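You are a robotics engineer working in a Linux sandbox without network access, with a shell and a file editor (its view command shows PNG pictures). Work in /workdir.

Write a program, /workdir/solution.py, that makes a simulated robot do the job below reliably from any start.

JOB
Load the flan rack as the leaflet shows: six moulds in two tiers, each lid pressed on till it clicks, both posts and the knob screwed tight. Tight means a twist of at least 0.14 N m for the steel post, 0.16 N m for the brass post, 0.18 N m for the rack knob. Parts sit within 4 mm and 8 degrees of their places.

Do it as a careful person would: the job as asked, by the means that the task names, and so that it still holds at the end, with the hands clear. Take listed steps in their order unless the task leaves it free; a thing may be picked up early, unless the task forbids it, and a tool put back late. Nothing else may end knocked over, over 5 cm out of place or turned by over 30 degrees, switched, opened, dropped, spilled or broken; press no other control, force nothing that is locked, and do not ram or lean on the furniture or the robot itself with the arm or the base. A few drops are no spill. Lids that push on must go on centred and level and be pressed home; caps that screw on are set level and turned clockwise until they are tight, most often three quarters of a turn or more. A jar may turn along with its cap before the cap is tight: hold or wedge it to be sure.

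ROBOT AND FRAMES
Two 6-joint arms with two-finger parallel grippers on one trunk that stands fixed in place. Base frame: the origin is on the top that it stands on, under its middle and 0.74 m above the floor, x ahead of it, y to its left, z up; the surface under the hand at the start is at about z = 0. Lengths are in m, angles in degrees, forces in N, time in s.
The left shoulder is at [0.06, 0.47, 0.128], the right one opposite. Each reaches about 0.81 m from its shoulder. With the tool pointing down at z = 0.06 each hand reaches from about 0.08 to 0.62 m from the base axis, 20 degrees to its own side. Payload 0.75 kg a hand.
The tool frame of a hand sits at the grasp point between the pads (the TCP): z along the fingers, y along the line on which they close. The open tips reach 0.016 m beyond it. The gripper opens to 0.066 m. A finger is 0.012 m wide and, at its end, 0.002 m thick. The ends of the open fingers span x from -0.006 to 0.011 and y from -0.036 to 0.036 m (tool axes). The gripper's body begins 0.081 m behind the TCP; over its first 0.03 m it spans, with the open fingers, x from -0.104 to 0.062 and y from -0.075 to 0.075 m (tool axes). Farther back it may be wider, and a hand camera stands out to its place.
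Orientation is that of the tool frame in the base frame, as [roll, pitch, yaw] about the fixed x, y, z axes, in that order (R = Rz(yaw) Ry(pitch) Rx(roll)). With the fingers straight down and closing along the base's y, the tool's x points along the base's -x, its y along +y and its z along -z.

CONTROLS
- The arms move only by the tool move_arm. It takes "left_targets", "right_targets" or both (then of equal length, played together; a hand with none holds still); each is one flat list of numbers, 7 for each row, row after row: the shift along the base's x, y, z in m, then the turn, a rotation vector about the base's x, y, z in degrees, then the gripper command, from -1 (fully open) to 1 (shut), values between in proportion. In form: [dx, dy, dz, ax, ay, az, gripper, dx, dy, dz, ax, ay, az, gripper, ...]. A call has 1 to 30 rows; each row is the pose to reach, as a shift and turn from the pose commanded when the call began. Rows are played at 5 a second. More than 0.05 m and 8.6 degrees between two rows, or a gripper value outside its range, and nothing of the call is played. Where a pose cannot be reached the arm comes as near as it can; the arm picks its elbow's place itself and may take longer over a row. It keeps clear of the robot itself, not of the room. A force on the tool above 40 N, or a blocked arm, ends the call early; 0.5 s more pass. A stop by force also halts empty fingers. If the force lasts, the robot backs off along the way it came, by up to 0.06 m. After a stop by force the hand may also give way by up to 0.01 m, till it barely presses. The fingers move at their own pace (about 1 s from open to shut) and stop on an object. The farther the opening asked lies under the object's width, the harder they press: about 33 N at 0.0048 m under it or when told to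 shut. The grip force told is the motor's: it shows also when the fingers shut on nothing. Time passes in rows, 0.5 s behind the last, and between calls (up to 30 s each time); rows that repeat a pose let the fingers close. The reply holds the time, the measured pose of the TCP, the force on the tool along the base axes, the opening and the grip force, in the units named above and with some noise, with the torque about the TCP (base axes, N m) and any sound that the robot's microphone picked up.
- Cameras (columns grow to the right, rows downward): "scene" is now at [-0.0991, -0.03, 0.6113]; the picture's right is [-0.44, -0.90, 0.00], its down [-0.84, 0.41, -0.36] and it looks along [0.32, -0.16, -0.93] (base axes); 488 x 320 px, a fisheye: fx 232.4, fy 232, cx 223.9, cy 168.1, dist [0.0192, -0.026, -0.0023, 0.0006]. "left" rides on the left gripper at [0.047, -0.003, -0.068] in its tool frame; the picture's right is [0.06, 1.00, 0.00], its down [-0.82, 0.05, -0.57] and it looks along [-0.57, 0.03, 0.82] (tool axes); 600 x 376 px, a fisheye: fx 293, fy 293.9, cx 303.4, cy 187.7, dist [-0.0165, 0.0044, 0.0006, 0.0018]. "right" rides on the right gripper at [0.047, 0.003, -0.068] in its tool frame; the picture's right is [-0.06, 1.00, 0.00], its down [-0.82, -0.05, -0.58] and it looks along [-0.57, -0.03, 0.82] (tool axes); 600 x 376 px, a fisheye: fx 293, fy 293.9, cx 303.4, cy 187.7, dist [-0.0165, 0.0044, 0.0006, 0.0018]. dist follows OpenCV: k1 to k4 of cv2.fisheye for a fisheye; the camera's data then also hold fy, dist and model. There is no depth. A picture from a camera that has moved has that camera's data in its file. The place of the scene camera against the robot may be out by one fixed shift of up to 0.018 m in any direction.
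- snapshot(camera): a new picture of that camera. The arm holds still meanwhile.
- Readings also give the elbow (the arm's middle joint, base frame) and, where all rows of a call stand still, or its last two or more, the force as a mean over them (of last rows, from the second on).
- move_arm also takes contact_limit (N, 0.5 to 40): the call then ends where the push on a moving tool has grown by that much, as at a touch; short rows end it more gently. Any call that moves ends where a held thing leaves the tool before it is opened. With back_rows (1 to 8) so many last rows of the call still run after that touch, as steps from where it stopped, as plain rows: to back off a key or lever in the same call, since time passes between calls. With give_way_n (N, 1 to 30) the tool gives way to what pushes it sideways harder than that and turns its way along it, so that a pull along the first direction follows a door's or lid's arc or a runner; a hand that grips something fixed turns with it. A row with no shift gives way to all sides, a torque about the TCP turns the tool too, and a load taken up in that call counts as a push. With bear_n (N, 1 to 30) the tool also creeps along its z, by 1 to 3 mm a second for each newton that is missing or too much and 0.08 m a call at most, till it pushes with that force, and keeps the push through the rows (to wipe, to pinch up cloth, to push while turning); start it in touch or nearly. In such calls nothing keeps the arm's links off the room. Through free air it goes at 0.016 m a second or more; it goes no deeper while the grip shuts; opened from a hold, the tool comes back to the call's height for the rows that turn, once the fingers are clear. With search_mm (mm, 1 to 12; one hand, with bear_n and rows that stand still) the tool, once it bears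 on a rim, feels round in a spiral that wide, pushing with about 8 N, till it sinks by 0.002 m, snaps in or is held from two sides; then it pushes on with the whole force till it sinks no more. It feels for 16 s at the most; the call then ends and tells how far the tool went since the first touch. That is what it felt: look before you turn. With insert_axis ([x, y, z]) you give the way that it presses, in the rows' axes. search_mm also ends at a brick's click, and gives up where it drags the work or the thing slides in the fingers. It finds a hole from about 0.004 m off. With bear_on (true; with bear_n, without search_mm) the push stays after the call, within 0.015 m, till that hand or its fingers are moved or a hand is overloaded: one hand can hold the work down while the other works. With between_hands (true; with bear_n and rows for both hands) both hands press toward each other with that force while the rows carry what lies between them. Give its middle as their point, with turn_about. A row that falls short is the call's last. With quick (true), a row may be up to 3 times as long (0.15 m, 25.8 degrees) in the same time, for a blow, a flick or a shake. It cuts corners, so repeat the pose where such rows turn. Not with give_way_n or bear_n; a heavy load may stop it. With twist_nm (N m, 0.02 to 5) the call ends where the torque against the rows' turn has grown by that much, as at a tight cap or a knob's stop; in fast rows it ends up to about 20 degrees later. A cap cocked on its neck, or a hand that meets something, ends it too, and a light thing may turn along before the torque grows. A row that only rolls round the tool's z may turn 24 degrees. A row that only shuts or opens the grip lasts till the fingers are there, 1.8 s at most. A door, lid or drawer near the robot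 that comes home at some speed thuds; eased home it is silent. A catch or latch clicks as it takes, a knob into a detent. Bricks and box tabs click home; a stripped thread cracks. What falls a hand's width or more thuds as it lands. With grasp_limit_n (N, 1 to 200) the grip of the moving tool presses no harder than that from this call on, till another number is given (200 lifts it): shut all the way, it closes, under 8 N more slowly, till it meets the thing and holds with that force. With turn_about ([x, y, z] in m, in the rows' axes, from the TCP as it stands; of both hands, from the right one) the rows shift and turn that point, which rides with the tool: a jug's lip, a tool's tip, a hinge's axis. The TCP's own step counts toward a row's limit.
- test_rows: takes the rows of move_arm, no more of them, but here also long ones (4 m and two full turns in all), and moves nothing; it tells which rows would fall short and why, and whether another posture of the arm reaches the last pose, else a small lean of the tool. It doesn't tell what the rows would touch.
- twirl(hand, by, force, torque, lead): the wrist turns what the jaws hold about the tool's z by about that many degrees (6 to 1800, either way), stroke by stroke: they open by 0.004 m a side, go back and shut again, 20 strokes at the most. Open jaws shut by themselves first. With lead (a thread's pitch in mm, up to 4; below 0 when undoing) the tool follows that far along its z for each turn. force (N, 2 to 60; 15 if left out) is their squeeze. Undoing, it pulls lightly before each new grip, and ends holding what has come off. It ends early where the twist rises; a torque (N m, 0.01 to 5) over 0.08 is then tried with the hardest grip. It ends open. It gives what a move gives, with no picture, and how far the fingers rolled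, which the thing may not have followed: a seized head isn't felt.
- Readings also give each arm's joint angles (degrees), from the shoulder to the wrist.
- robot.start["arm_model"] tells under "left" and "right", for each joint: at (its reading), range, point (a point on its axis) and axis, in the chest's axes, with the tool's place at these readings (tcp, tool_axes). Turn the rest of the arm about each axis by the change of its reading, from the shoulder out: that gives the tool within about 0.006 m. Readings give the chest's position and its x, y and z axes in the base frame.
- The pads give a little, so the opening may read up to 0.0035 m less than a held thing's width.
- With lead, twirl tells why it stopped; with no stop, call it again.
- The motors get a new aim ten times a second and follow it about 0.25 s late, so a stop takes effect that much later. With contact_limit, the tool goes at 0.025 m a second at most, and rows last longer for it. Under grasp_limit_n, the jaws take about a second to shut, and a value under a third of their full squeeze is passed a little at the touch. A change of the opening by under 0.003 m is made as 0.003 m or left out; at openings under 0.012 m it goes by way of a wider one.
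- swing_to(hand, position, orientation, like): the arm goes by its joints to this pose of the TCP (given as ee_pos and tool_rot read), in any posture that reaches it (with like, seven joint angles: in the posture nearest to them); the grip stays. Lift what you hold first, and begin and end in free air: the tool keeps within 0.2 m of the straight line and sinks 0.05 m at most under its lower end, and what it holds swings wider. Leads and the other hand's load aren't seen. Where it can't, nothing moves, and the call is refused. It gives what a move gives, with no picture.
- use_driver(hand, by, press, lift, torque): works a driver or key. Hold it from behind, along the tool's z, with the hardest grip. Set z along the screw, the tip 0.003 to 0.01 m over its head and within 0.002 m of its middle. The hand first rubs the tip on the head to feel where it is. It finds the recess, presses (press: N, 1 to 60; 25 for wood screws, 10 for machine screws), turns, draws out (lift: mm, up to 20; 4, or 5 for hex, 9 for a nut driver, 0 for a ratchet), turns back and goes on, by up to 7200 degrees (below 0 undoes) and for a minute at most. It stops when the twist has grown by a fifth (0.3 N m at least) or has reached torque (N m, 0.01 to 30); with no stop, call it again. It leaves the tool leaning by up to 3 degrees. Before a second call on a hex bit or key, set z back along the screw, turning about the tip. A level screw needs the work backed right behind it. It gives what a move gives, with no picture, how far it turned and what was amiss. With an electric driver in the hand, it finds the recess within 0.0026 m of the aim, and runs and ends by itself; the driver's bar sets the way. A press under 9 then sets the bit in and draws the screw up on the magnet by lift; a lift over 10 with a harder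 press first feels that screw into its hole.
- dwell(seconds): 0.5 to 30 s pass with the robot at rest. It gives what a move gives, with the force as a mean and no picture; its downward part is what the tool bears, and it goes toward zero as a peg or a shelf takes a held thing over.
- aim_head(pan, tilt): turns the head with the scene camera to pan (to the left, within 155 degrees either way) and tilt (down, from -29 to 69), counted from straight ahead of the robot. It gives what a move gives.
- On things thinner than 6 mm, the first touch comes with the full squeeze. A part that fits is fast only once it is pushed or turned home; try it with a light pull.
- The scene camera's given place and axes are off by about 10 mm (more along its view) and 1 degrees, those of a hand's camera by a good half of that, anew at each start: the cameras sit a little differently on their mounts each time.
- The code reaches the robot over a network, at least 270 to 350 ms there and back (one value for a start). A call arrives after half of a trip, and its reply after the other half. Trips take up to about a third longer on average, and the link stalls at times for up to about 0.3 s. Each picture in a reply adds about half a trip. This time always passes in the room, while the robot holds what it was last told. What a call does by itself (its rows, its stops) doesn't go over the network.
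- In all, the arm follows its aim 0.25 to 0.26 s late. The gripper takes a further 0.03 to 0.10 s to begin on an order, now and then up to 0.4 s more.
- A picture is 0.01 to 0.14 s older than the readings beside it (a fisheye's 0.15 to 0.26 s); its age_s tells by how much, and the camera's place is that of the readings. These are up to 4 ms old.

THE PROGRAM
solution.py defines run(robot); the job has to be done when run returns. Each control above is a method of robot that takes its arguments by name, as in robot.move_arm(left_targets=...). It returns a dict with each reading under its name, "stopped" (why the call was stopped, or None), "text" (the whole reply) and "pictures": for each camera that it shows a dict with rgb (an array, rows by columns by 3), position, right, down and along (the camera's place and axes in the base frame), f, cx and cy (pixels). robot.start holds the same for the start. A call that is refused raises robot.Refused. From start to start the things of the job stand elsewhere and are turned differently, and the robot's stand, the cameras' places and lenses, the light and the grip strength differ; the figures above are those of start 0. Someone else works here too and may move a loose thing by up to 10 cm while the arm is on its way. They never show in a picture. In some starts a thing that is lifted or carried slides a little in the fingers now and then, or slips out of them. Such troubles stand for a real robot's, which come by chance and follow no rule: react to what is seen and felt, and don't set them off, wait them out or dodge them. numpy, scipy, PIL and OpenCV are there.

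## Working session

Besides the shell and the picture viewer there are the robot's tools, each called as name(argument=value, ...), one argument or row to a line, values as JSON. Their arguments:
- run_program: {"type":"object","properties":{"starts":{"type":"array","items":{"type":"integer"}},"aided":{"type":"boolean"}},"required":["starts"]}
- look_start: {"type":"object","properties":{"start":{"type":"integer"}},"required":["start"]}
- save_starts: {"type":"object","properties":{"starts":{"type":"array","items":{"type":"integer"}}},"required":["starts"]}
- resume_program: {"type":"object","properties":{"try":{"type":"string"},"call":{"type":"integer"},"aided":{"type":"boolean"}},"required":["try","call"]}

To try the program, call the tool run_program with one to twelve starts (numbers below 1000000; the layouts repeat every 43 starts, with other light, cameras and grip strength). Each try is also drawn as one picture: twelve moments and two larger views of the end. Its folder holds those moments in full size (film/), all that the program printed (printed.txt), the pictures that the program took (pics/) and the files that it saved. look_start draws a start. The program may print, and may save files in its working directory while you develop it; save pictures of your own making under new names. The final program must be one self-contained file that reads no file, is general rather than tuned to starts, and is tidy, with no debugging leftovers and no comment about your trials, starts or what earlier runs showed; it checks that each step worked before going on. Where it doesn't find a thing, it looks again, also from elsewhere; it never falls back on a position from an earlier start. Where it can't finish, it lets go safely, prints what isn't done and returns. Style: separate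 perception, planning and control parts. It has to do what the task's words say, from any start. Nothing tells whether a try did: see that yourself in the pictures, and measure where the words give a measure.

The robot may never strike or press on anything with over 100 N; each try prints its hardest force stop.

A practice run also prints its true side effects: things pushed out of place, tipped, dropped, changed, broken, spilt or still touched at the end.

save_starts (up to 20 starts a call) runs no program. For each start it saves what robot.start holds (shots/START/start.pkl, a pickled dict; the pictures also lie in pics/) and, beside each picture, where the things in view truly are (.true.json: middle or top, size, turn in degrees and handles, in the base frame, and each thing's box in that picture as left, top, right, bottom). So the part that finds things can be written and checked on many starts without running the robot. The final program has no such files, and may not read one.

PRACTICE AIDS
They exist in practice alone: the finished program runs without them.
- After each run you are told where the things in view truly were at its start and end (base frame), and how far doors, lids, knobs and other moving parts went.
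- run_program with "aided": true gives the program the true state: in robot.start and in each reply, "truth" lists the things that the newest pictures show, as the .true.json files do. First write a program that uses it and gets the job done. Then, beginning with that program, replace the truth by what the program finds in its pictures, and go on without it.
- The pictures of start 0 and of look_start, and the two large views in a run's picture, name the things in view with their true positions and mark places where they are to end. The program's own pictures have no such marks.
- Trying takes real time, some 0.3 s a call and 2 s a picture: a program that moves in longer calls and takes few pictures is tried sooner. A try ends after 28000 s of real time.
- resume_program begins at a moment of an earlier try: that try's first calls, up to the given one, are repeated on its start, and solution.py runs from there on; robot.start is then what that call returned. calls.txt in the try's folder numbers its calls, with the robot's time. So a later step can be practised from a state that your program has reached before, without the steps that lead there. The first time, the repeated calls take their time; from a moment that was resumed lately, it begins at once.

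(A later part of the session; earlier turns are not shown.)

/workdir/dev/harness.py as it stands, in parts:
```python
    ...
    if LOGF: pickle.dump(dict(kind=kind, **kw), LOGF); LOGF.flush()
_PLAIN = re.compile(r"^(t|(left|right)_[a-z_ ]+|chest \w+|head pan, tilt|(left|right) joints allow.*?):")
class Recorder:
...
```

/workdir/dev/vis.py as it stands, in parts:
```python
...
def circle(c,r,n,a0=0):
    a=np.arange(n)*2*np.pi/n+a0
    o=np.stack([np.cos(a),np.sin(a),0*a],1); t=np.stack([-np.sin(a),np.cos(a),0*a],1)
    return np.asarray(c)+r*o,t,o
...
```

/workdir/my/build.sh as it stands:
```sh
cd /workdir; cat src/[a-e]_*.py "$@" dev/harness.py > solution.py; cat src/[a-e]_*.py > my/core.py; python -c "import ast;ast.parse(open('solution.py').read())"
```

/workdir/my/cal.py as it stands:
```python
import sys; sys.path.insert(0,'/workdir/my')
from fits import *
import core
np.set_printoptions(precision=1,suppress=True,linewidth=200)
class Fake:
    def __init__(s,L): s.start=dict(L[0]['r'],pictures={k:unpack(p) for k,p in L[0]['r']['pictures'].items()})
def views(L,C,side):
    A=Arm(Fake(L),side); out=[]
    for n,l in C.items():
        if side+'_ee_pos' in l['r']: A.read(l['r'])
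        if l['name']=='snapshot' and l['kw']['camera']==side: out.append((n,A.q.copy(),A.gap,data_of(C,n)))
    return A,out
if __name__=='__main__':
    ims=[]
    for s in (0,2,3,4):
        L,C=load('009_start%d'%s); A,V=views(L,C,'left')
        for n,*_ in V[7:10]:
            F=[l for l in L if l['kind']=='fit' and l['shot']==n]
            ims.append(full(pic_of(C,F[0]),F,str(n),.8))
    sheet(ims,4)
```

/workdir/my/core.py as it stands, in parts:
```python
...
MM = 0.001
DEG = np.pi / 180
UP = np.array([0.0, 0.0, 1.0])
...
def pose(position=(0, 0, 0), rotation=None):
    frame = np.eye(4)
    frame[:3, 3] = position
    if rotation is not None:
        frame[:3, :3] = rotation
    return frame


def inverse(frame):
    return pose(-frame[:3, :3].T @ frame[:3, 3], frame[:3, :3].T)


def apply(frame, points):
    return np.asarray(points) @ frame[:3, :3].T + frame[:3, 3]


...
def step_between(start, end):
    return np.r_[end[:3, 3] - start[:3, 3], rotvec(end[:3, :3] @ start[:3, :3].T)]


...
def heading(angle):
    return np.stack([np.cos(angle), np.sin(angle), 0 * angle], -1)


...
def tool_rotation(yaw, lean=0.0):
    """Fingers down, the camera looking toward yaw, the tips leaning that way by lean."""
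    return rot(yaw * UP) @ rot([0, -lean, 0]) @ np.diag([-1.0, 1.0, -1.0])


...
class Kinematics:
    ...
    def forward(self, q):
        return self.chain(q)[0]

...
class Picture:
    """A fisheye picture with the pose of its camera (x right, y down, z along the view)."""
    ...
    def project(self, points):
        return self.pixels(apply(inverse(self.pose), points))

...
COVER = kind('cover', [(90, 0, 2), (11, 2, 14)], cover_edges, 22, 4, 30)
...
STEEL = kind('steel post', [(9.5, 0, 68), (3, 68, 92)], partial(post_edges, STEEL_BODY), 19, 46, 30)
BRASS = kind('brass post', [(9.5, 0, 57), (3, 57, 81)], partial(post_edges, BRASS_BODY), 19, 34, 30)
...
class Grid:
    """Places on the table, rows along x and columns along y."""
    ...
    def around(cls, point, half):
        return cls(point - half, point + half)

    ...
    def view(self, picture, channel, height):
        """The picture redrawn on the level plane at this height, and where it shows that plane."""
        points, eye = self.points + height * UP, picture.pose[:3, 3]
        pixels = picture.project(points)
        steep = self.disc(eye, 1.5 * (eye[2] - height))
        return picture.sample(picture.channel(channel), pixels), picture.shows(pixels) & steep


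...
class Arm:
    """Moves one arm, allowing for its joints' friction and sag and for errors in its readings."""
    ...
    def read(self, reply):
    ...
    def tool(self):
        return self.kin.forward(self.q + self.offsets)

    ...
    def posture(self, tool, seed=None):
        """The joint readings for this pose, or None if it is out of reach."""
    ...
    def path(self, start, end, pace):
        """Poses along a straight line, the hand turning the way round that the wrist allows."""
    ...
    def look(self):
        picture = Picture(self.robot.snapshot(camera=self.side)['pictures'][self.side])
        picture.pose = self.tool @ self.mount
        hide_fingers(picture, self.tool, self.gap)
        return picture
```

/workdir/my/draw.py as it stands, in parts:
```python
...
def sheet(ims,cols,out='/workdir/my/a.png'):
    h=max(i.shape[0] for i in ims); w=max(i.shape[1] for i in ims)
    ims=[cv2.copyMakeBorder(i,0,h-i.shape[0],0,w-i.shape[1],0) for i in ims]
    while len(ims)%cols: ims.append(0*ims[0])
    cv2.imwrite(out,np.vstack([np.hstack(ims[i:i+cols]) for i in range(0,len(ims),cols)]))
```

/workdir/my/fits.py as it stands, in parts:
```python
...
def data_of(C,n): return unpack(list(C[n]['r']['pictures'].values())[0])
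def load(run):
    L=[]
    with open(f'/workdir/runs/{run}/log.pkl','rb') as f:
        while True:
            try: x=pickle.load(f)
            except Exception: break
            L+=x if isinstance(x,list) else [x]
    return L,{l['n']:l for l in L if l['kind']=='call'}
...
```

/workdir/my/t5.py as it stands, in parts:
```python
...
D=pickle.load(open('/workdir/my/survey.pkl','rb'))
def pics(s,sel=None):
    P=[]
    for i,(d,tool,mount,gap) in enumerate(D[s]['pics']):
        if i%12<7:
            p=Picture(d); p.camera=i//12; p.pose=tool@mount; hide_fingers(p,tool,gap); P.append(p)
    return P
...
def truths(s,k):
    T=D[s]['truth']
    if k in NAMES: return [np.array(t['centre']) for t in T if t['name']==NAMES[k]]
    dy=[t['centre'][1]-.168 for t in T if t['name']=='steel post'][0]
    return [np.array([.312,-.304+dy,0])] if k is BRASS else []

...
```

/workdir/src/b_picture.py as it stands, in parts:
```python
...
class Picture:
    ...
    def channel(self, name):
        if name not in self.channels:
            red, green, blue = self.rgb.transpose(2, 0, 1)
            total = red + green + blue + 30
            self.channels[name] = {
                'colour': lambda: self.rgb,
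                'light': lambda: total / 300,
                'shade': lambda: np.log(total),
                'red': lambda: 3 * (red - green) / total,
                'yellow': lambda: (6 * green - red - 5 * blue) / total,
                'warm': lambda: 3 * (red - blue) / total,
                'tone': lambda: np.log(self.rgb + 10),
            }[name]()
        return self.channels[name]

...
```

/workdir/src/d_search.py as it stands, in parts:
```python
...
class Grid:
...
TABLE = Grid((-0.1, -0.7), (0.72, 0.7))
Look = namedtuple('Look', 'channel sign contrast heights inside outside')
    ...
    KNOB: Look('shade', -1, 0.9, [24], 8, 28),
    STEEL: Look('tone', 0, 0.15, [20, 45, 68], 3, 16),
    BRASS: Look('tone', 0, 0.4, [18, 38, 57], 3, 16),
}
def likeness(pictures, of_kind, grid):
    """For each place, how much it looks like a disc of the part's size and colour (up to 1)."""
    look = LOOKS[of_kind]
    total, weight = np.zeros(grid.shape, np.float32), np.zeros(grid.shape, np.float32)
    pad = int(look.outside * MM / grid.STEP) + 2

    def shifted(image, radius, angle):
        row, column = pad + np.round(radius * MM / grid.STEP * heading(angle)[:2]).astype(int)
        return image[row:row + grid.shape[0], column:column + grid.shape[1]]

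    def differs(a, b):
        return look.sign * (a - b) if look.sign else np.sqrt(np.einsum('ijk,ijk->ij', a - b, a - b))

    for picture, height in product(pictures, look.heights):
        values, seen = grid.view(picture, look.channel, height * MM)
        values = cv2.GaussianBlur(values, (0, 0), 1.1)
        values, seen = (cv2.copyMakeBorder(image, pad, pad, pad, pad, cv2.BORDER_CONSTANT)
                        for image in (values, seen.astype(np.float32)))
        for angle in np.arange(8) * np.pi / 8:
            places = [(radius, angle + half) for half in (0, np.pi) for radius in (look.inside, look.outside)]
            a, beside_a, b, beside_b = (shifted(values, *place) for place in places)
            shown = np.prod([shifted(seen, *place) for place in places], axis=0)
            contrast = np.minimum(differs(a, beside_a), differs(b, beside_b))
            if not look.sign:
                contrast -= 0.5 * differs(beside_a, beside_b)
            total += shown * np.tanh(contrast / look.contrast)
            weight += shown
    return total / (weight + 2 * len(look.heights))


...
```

View /workdir/my/a.png

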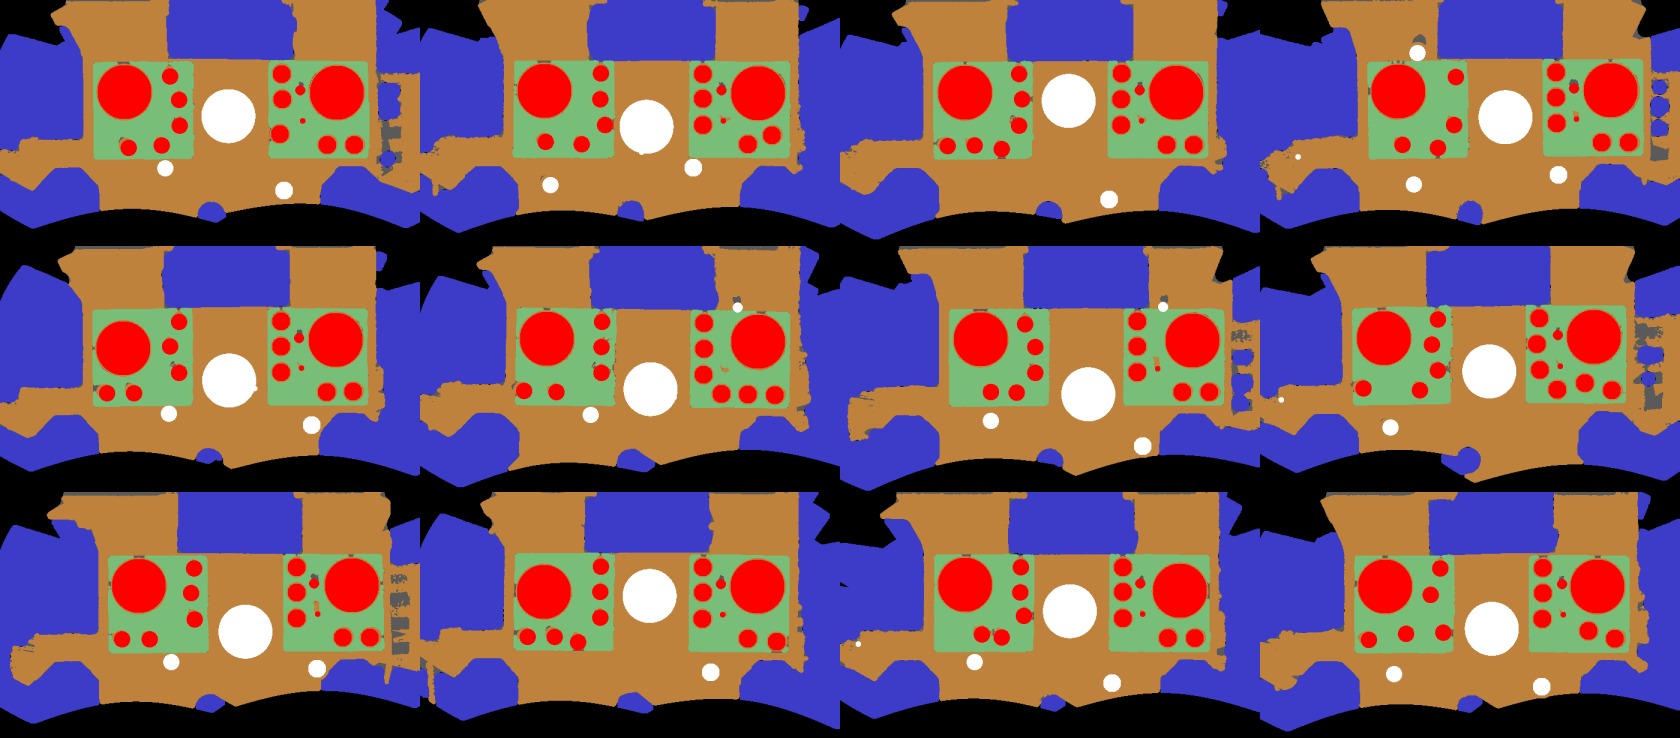

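```bash
cd /workdir && cat > my/t7.py <<'EOF'
from t5 import *
ims=[]
for s,k in ((0,STEEL),(5,STEEL),(9,STEEL),(18,STEEL),(7,BRASS)):
    P=pics(s); at=truths(s,k)[0]*[1,1,0]+[0,0,.006]
    for p in (P[:7] if k is STEEL else P[7:]):
        c=p.project(at+[0,0,.045])
        im=cv2.resize(cv2.getRectSubPix(p.rgb[...,::-1].copy(),(90,90),tuple(map(float,c.clip(0,599)))),None,fx=2.6,fy=2.6,interpolation=cv2.INTER_CUBIC).clip(0,255).astype(np.uint8)
        ims.append(im[::-1,::-1])
sheet(ims,7)
EOF
cd my; python t7.py
```

```text
(no output)
```

View /workdir/my/a.png

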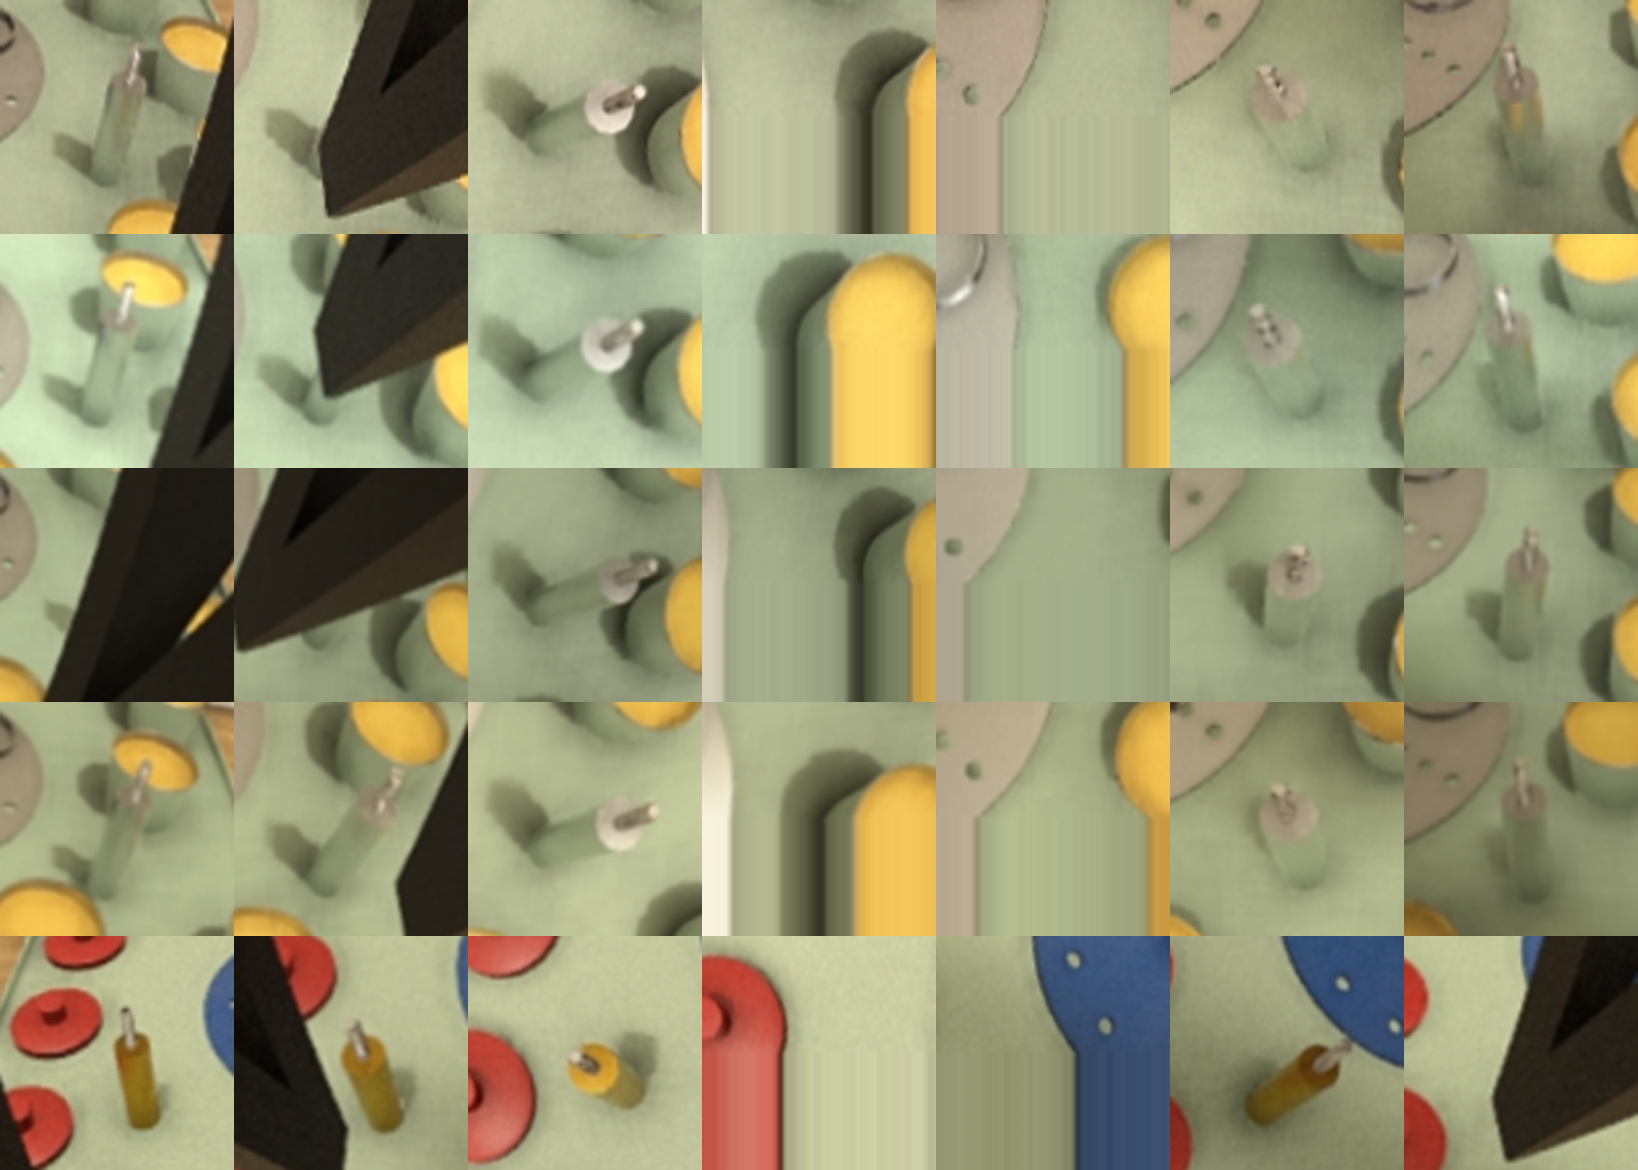

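```bash
cd /workdir && python - <<'EOF'
s=open('/workdir/src/d_search.py').read()
s=s.replace("""            if not look.sign:
                contrast -= 0.5 * differs(beside_a, beside_b)
""","")
a=s.index("    def differs"); b=s.index("    for picture, height in product")
s=s[:a]+s[b:]
s=s.replace("contrast = np.minimum(differs(a, beside_a), differs(b, beside_b))","contrast = np.minimum(a - beside_a, b - beside_b)").replace("values = cv2.GaussianBlur(values, (0, 0), 1.1)","values = look.sign * cv2.GaussianBlur(values, (0, 0), 1.1)")
s=s.replace("STEEL: Look('tone', 0, 0.15, [20, 45, 68], 3, 16)","STEEL: Look('yellow', -1, 0.12, [72], 4, 16)").replace("BRASS: Look('tone', 0, 0.4, [18, 38, 57], 3, 16)","BRASS: Look('yellow', 1, 0.25, [15, 35, 55], 3, 17)")
open('/workdir/src/d_search.py','w').write(s)
s=open('/workdir/src/b_picture.py').read()
s=s.replace("""                'tone': lambda: np.log(self.rgb + 10),\n""","")
open('/workdir/src/b_picture.py','w').write(s)
EOF
sh my/build.sh; python my/t5.py
```

```text
0 7s kn 0.56/0.35 e(0.42,-0.30) | br 0.71/0.20 e5 | st 0.74/0.41 e2
2 7s kn 0.59/0.34 e(0.42,-0.31) | br 0.75/0.45 e8 | st 0.75/0.60(0.03,0.04) e6
3 6s kn 0.63/0.36 e(0.42,-0.30) | br 0.76/0.45 e5 | st 0.76/0.40 e0
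4 7s kn 0.61/0.33 e(0.42,-0.35) | br 0.76/0.33 e6 | st 0.72/0.47 e4
5 6s kn 0.65/0.35 e(0.41,-0.30) | br 0.75/0.27 e2 | st 0.71/0.31 e1
7 7s kn 0.48/0.34(0.17,0.16) e(0.51,-0.36) | br 0.68/0.41 e12 | st 0.74/0.45 e7
9 6s kn 0.44/0.34(0.31,-0.36) e(0.52,-0.38) | br 0.74/0.25 e5 | st 0.71/0.37 e2
11 6s kn 0.60/0.35 e(0.42,-0.29) | br 0.71/0.23 e7 | st 0.79/0.44 e5
12 7s kn 0.63/0.47(0.15,-0.58) e(0.41,-0.35) | br 0.77/0.29 e6 | st 0.72/0.31 e3
14 6s kn 0.61/0.34 e(0.41,-0.30) | br 0.72/0.47 e7 | st 0.73/0.52(0.03,0.05) e4
16 7s kn 0.64/0.34 e(0.41,-0.30) | br 0.73/0.25 e8 | st 0.79/0.66(0.03,0.04) e1
18 6s kn 0.60/0.34 e(0.41,-0.31) | br 0.72/0.20 e7 | st 0.76/0.34 e5
```

```bash
cd /workdir
cat > my/t8.py <<'EOF'
import sys; sys.path.insert(0,'/workdir/my')
from cal import *
np.set_printoptions(precision=3,suppress=True)
L,C=load('008_start1'); A=Arm(Fake(L),'left'); R=Arm(Fake(L),'right')
k=R.kin; print(k.points,k.axes,k.home/DEG,k.low/DEG,k.high/DEG,k.tool[:3,3],sep='\n')
for e in (15,22,30,40,60,140,150,160):
    q=k.home.copy(); q[2]=e*DEG; T=k.forward(q); w=apply(T,apply(inverse(k.tool),k.points[4])); print(e,np.linalg.norm(w-k.shoulder).round(3),end='; ')
print('wrist in tool',apply(inverse(k.tool),k.points[3:5]))
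for z in (.03,.06,.12,.15,.18,.21,.24):
    o=[]
    for lean in (0,8,16,24):
        ok=[r for r in np.arange(.06,.8,.005) if R.posture(pose(k.shoulder*[1,1,0]+r*heading(np.array(1.))+z*UP,tool_rotation(1.,lean*DEG))) is not None]
        o.append('%.3f-%.3f'%(ok[0],ok[-1]))
    print(z,o)
A.offsets=np.array([-0.01,-0.84,1.12,0.64,0.14,-2.58])*DEG; R.offsets=np.zeros(6)
F=[l for l in L if l['kind']=='fit' and l['hand'] and l['hand'][0]=='right'][-1]; mount=inverse(F['hand'][1])@F['cam']
last=None
for n,l in C.items():
    if 'left_ee_pos' in l['r']: A.read(l['r']); R.read(l['r'])
    if n==F['shot']: x=least_squares(lambda x: step_between(R.kin.forward(R.q+x),F['hand'][1]),np.zeros(6)).x
R.offsets=x; ims=[]
for n,l in C.items():
    if 'left_ee_pos' in l['r']: A.read(l['r']); R.read(l['r'])
    if n in (391,396):
        p=Picture(data_of(C,n)); p.pose=R.tool@mount
        im=cv2.resize((255*(p.rgb[...,::-1]/255)**.55).astype(np.uint8),None,fx=1.5,fy=1.5,interpolation=cv2.INTER_CUBIC)
        box=np.array([[-104,-75,-81],[62,-75,-81],[62,75,-81],[-104,75,-81]])*MM
        cv2.polylines(im,[(p.project(apply(A.tool,box))*1.5).astype(np.int32)],True,(0,255,255))
        cv2.circle(im,tuple((p.project((A.tool@A.mount)[:3,3])*1.5).astype(int).tolist()),3,(0,0,255),-1)
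        ims.append(np.ascontiguousarray(im[::-1,::-1]))
for s in (7,):
    L2,C2=load('009_start%d'%s); n=[n for n,l in C2.items() if l['name']=='snapshot' and l['kw']['camera']=='scene'][0]
    rgb=(255*(data_of(C2,n)['rgb'][...,::-1]/255)**.5).astype(np.uint8)
    ims+=[cv2.resize(rgb[40:170,a:a+170],None,fx=4.3,fy=4.3,interpolation=cv2.INTER_CUBIC) for a in (0,318)]
sheet(ims,2)
EOF
python my/t8.py
```

```text
[[ 0.06  -0.47   0.08 ]
 [ 0.06  -0.47   0.128]
 [ 0.031 -0.48   0.432]
 [ 0.216 -0.416  0.472]
 [ 0.309 -0.384  0.492]
 [ 0.306 -0.385  0.292]]
[[ 0.     0.     1.   ]
 [-0.328  0.945  0.   ]
 [-0.328  0.945  0.   ]
 [ 0.926  0.321  0.2  ]
 [-0.327  0.945 -0.001]
 [-0.014 -0.006 -1.   ]]
[ 19.12 -16.92  95.41  -0.03 102.45  18.87]
[-175. -104.    2. -175. -105. -175.]
[175.  70. 178. 175. 126. 175.]
[ 0.306 -0.385  0.292]
15 0.606; 22 0.603; 30 0.598; 40 0.587; 60 0.552; 140 0.262; 150 0.213; 160 0.163; wrist in tool [[ 0.092 -0.032 -0.178]
 [-0.    -0.    -0.2  ]]
0.03 ['0.060-0.590', '0.060-0.620', '0.060-0.650', '0.065-0.675']
0.06 ['0.060-0.585', '0.060-0.615', '0.060-0.645', '0.060-0.670']
0.12 ['0.060-0.570', '0.060-0.600', '0.060-0.625', '0.060-0.655']
0.15 ['0.060-0.560', '0.060-0.585', '0.060-0.615', '0.060-0.645']
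0.18 ['0.060-0.545', '0.060-0.575', '0.060-0.605', '0.060-0.635']
0.21 ['0.060-0.530', '0.060-0.560', '0.060-0.590', '0.060-0.620']
0.24 ['0.060-0.515', '0.060-0.545', '0.060-0.575', '0.060-0.605']
```

View /workdir/my/a.png

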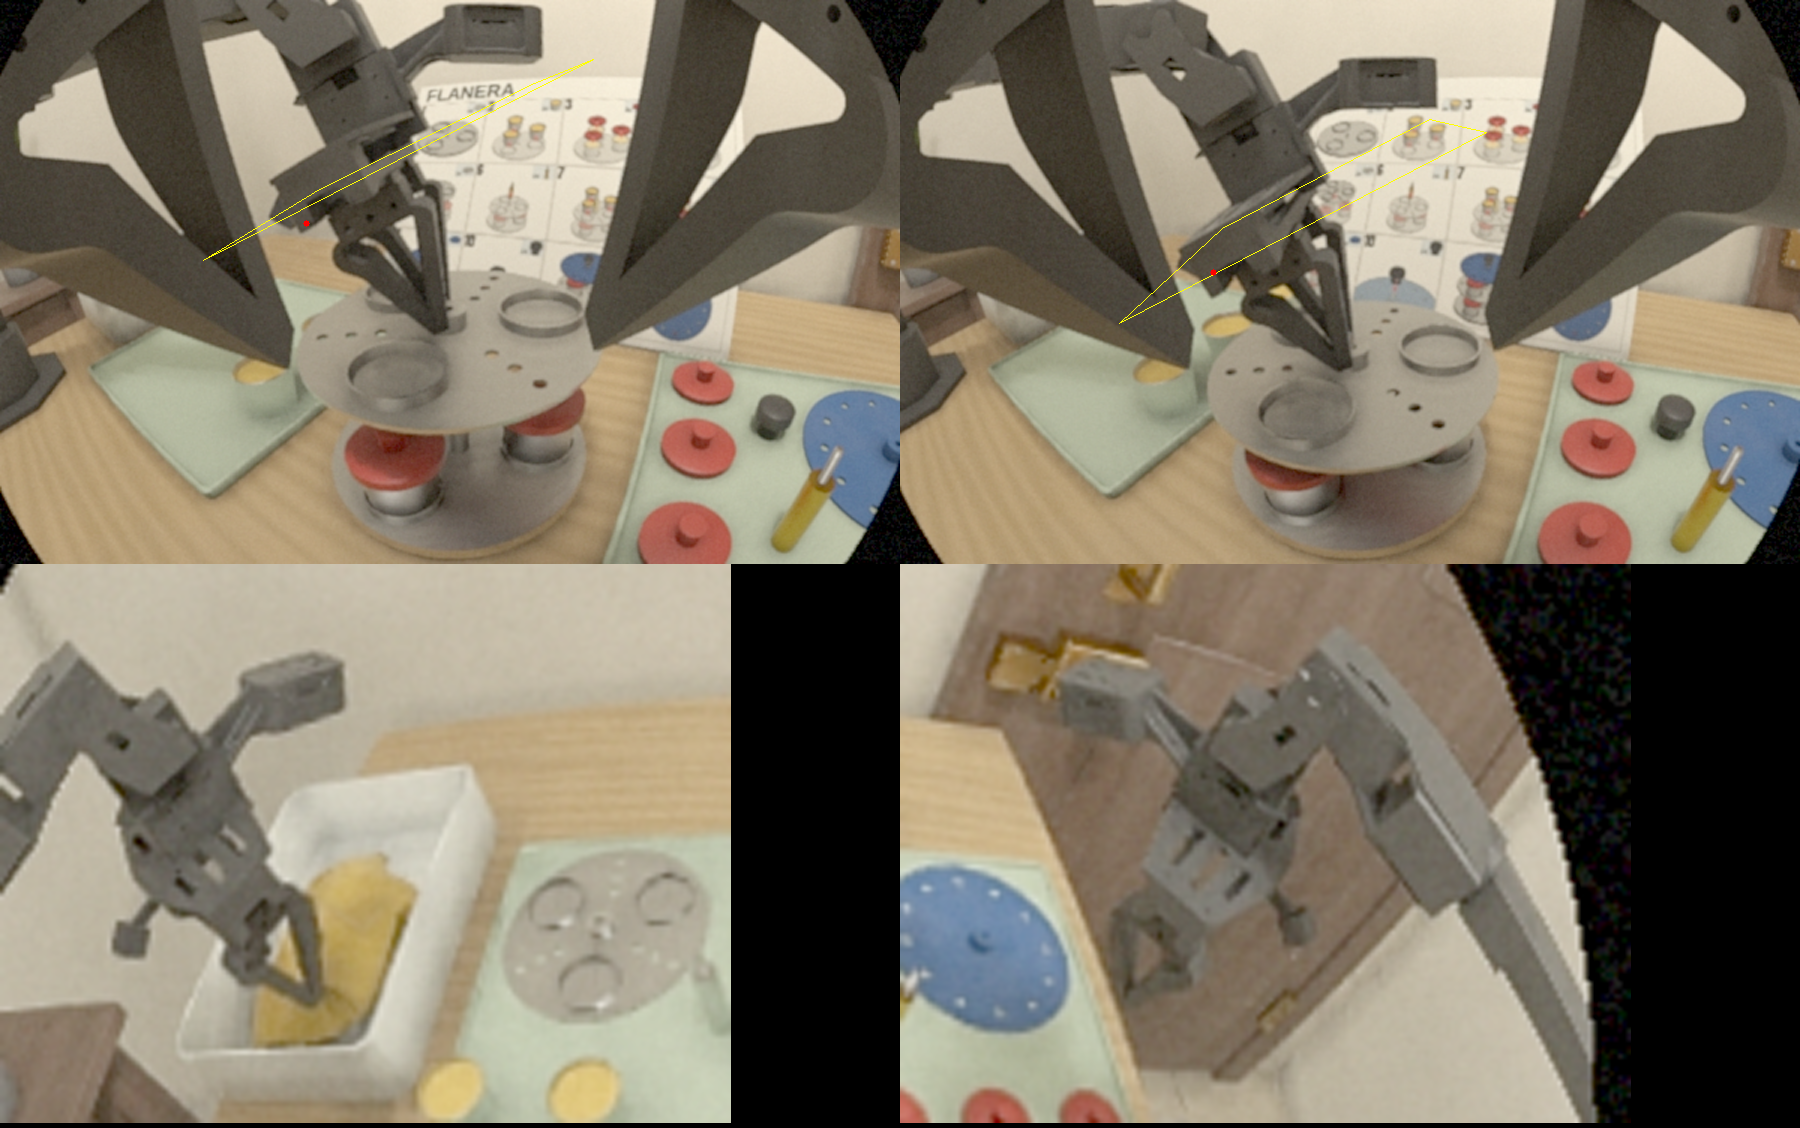

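```bash
cd /workdir && grep -E "^   \[\(" runs/008_start1/printed.txt | sed 's/np.float64//g' | cut -c1-220 | head -24; python - <<'EOF'
import sys; sys.path.insert(0,'/workdir/my')
from fits import *
import re
P=re.compile(r"^(t|(left|right)_[a-z_ ]+|chest \w+|head pan, tilt|(left|right) joints allow.*?):")
seen=set()
for run in ('008_start1',):
    L,C=load(run)
    for n,l in C.items():
        if l['name']!='snapshot':
            ex=[x for x in l['r']['text'].split('\n') if x.strip() and not P.match(x)]
            key=re.sub(r'[\d.]+','',str(ex))
            if (ex or l['r']['stopped']) and key not in seen:
                seen.add(key); print(n,l['name'],{k:v for k,v in l['kw'].items() if 'targets' not in k},repr(l['r']['stopped']),ex,[k for k in l['r'] if not re.match('left|right|chest|head|t$|text|stopped|pictures|truth',k)])
print([k for k in C[35]['r'] if k.startswith('left')])
EOF
python - <<'EOF'
import sys; sys.path.insert(0,'/workdir/my')
from t5 import *
ims=[]
for s in (0,16):
    P=pics(s)[7:]; c=truths(s,COVER)[0]*[1,1,0]
    g=Grid.around(c,.1); Grid.STEP=.0005; g=Grid.around(c,.1)
    v,m=g.view(P[2],'colour',8*MM); Grid.STEP=.002
    w=(v[...,0]-v[...,2]>-20).astype(np.uint8); n,lab,st,cen=cv2.connectedComponentsWithStats(w)
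    H=np.array([cen[i][::-1] for i in range(1,n) if 30<st[i,4]<400])*.5; A=[st[i,4] for i in range(1,n) if 30<st[i,4]<400]
    r=least_squares(lambda x:np.hypot(*(H-x[:2]).T)-x[2],[100,100,75],loss='soft_l1').x
    print(r,np.round(np.degrees(np.arctan2(*(H-r[:2]).T[::-1]))%30),np.sqrt(np.mean(A)/np.pi)*.5,[t['yaw'] for t in D[s]['truth'] if 'cover' in t['name']])
EOF
```

```text
   [(0.16, (0.9)), (0.08, (0.6)), (0.14, (0.7)), (0.15, (0.7))]
   [(0.14, (0.8)), (0.17, (0.8)), (0.17, (1.2)), (0.16, (1.0)), (0.12, (0.8)), (0.11, (1.1)), (0.1, (0.5))]
   [(0.15, (0.7)), (0.13, (0.9)), (0.14, (1.3)), (0.1, (0.6)), (0.15, (1.1)), (0.09, (0.9)), (0.1, (0.6))]
   [(0.17, (0.4)), (0.18, (0.4)), (0.17, (1.3)), (0.14, (1.3)), (0.09, (1.2)), (0.13, (0.8)), (0.11, (0.5))]
   [(0.13, (0.4)), (0.12, (0.9)), (0.15, (1.2)), (0.13, (1.3)), (0.12, (1.5)), (0.07, (1.1)), (0.07, (0.4))]
   [(0.15, (0.2)), (0.15, (0.8)), (0.17, (1.4)), (0.2, (1.8)), (0.23, (2.0)), (0.18, (1.3)), (0.25, (0.7))]
   [(0.22, (0.3)), (0.32, (1.1)), (0.31, (1.7)), (0.29, (2.1)), (0.21, (2.1)), (0.19, (1.5)), (0.26, (0.2))]
   [(0.25, (0.1)), (0.27, (0.9)), (0.27, (2.0)), (0.28, (2.5))]
   [(0.39, (0.3)), (0.38, (1.2))]
   [(0.11, (2.1)), (0.14, (1.6)), (0.09, (0.8)), (0.18, (0.2))]
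   [(0.14, (-0.3)), (0.11, (0.8)), (0.13, (1.4)), (0.15, (2.1)), (0.09, (2.2)), (0.09, (1.3)), (0.08, (0.6))]
   [(0.14, (-0.4)), (0.16, (1.0)), (0.15, (1.3)), (0.09, (2.1)), (0.1, (1.9)), (0.11, (1.5)), (0.11, (0.2))]
   [(0.11, (-0.0)), (0.16, (0.8)), (0.18, (1.8)), (0.15, (2.4)), (0.09, (2.5)), (0.09, (1.7)), (0.12, (0.3))]
   [(0.16, (-0.1)), (0.12, (0.9)), (0.15, (1.8)), (0.11, (2.4)), (0.12, (2.5)), (0.08, (1.5)), (0.11, (0.2))]
   [(0.21, (-0.1)), (0.13, (0.6)), (0.16, (2.0)), (0.14, (2.6)), (0.19, (2.7)), (0.25, (1.8)), (0.18, (0.4))]
   [(0.27, (-0.1)), (0.24, (0.9)), (0.23, (2.3)), (0.18, (2.8)), (0.22, (2.8)), (0.25, (1.8)), (0.25, (-0.0))]
   [(0.26, (-0.2)), (0.27, (0.9)), (0.24, (2.4)), (0.2, (3.0)), (0.22, (3.1)), (0.27, (2.4)), (0.25, (0.1))]
   [(0.24, (-0.2)), (0.28, (1.2)), (0.24, (2.4)), (0.23, (3.3)), (0.22, (3.5)), (0.22, (2.3)), (0.28, (0.1))]
   [(0.2, (-0.3)), (0.24, (0.9)), (0.24, (2.4)), (0.21, (3.2)), (0.26, (3.2)), (0.25, (2.1)), (0.18, (-0.3))]
175 move_arm {} None ['heard: snap'] ['heard']
394 move_arm {'bear_n': 8, 'insert_axis': [0, 0, -1], 'search_mm': 5} 'stopped in row 3 (left hand): it sank and bears again, or is held from two sides; the commanded pose is now the measured one' ['the left tool went since the first touch: [-0.0003, 0.0003, -0.0233]', 'stopped in row 3 (left hand): it sank and bears again, or is held from two sides; the commanded pose is now the measured one'] ['the left tool went since the first touch']
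['left_ee_pos', 'left_tool_rot', 'left_contact_force', 'left_mean force', 'left_wrist_torque', 'left_finger_gap', 'left_grip_force', 'left_joint angles', 'left_elbow', "left joints allow a turn about the tool's z of"]
[102.5 102.2  69.7] [ 0.  0. 30. 30. 30. 30. 30.  5. 30. 29. 30. 29. 30.] 4.189989796148562 [-90.0]
[97.  95.2 69.6] [27. 27. 27. 27. 27. 27. 27.  5. 27. 27. 27. 27. 27.] 4.555365632042847 [177.0]
```

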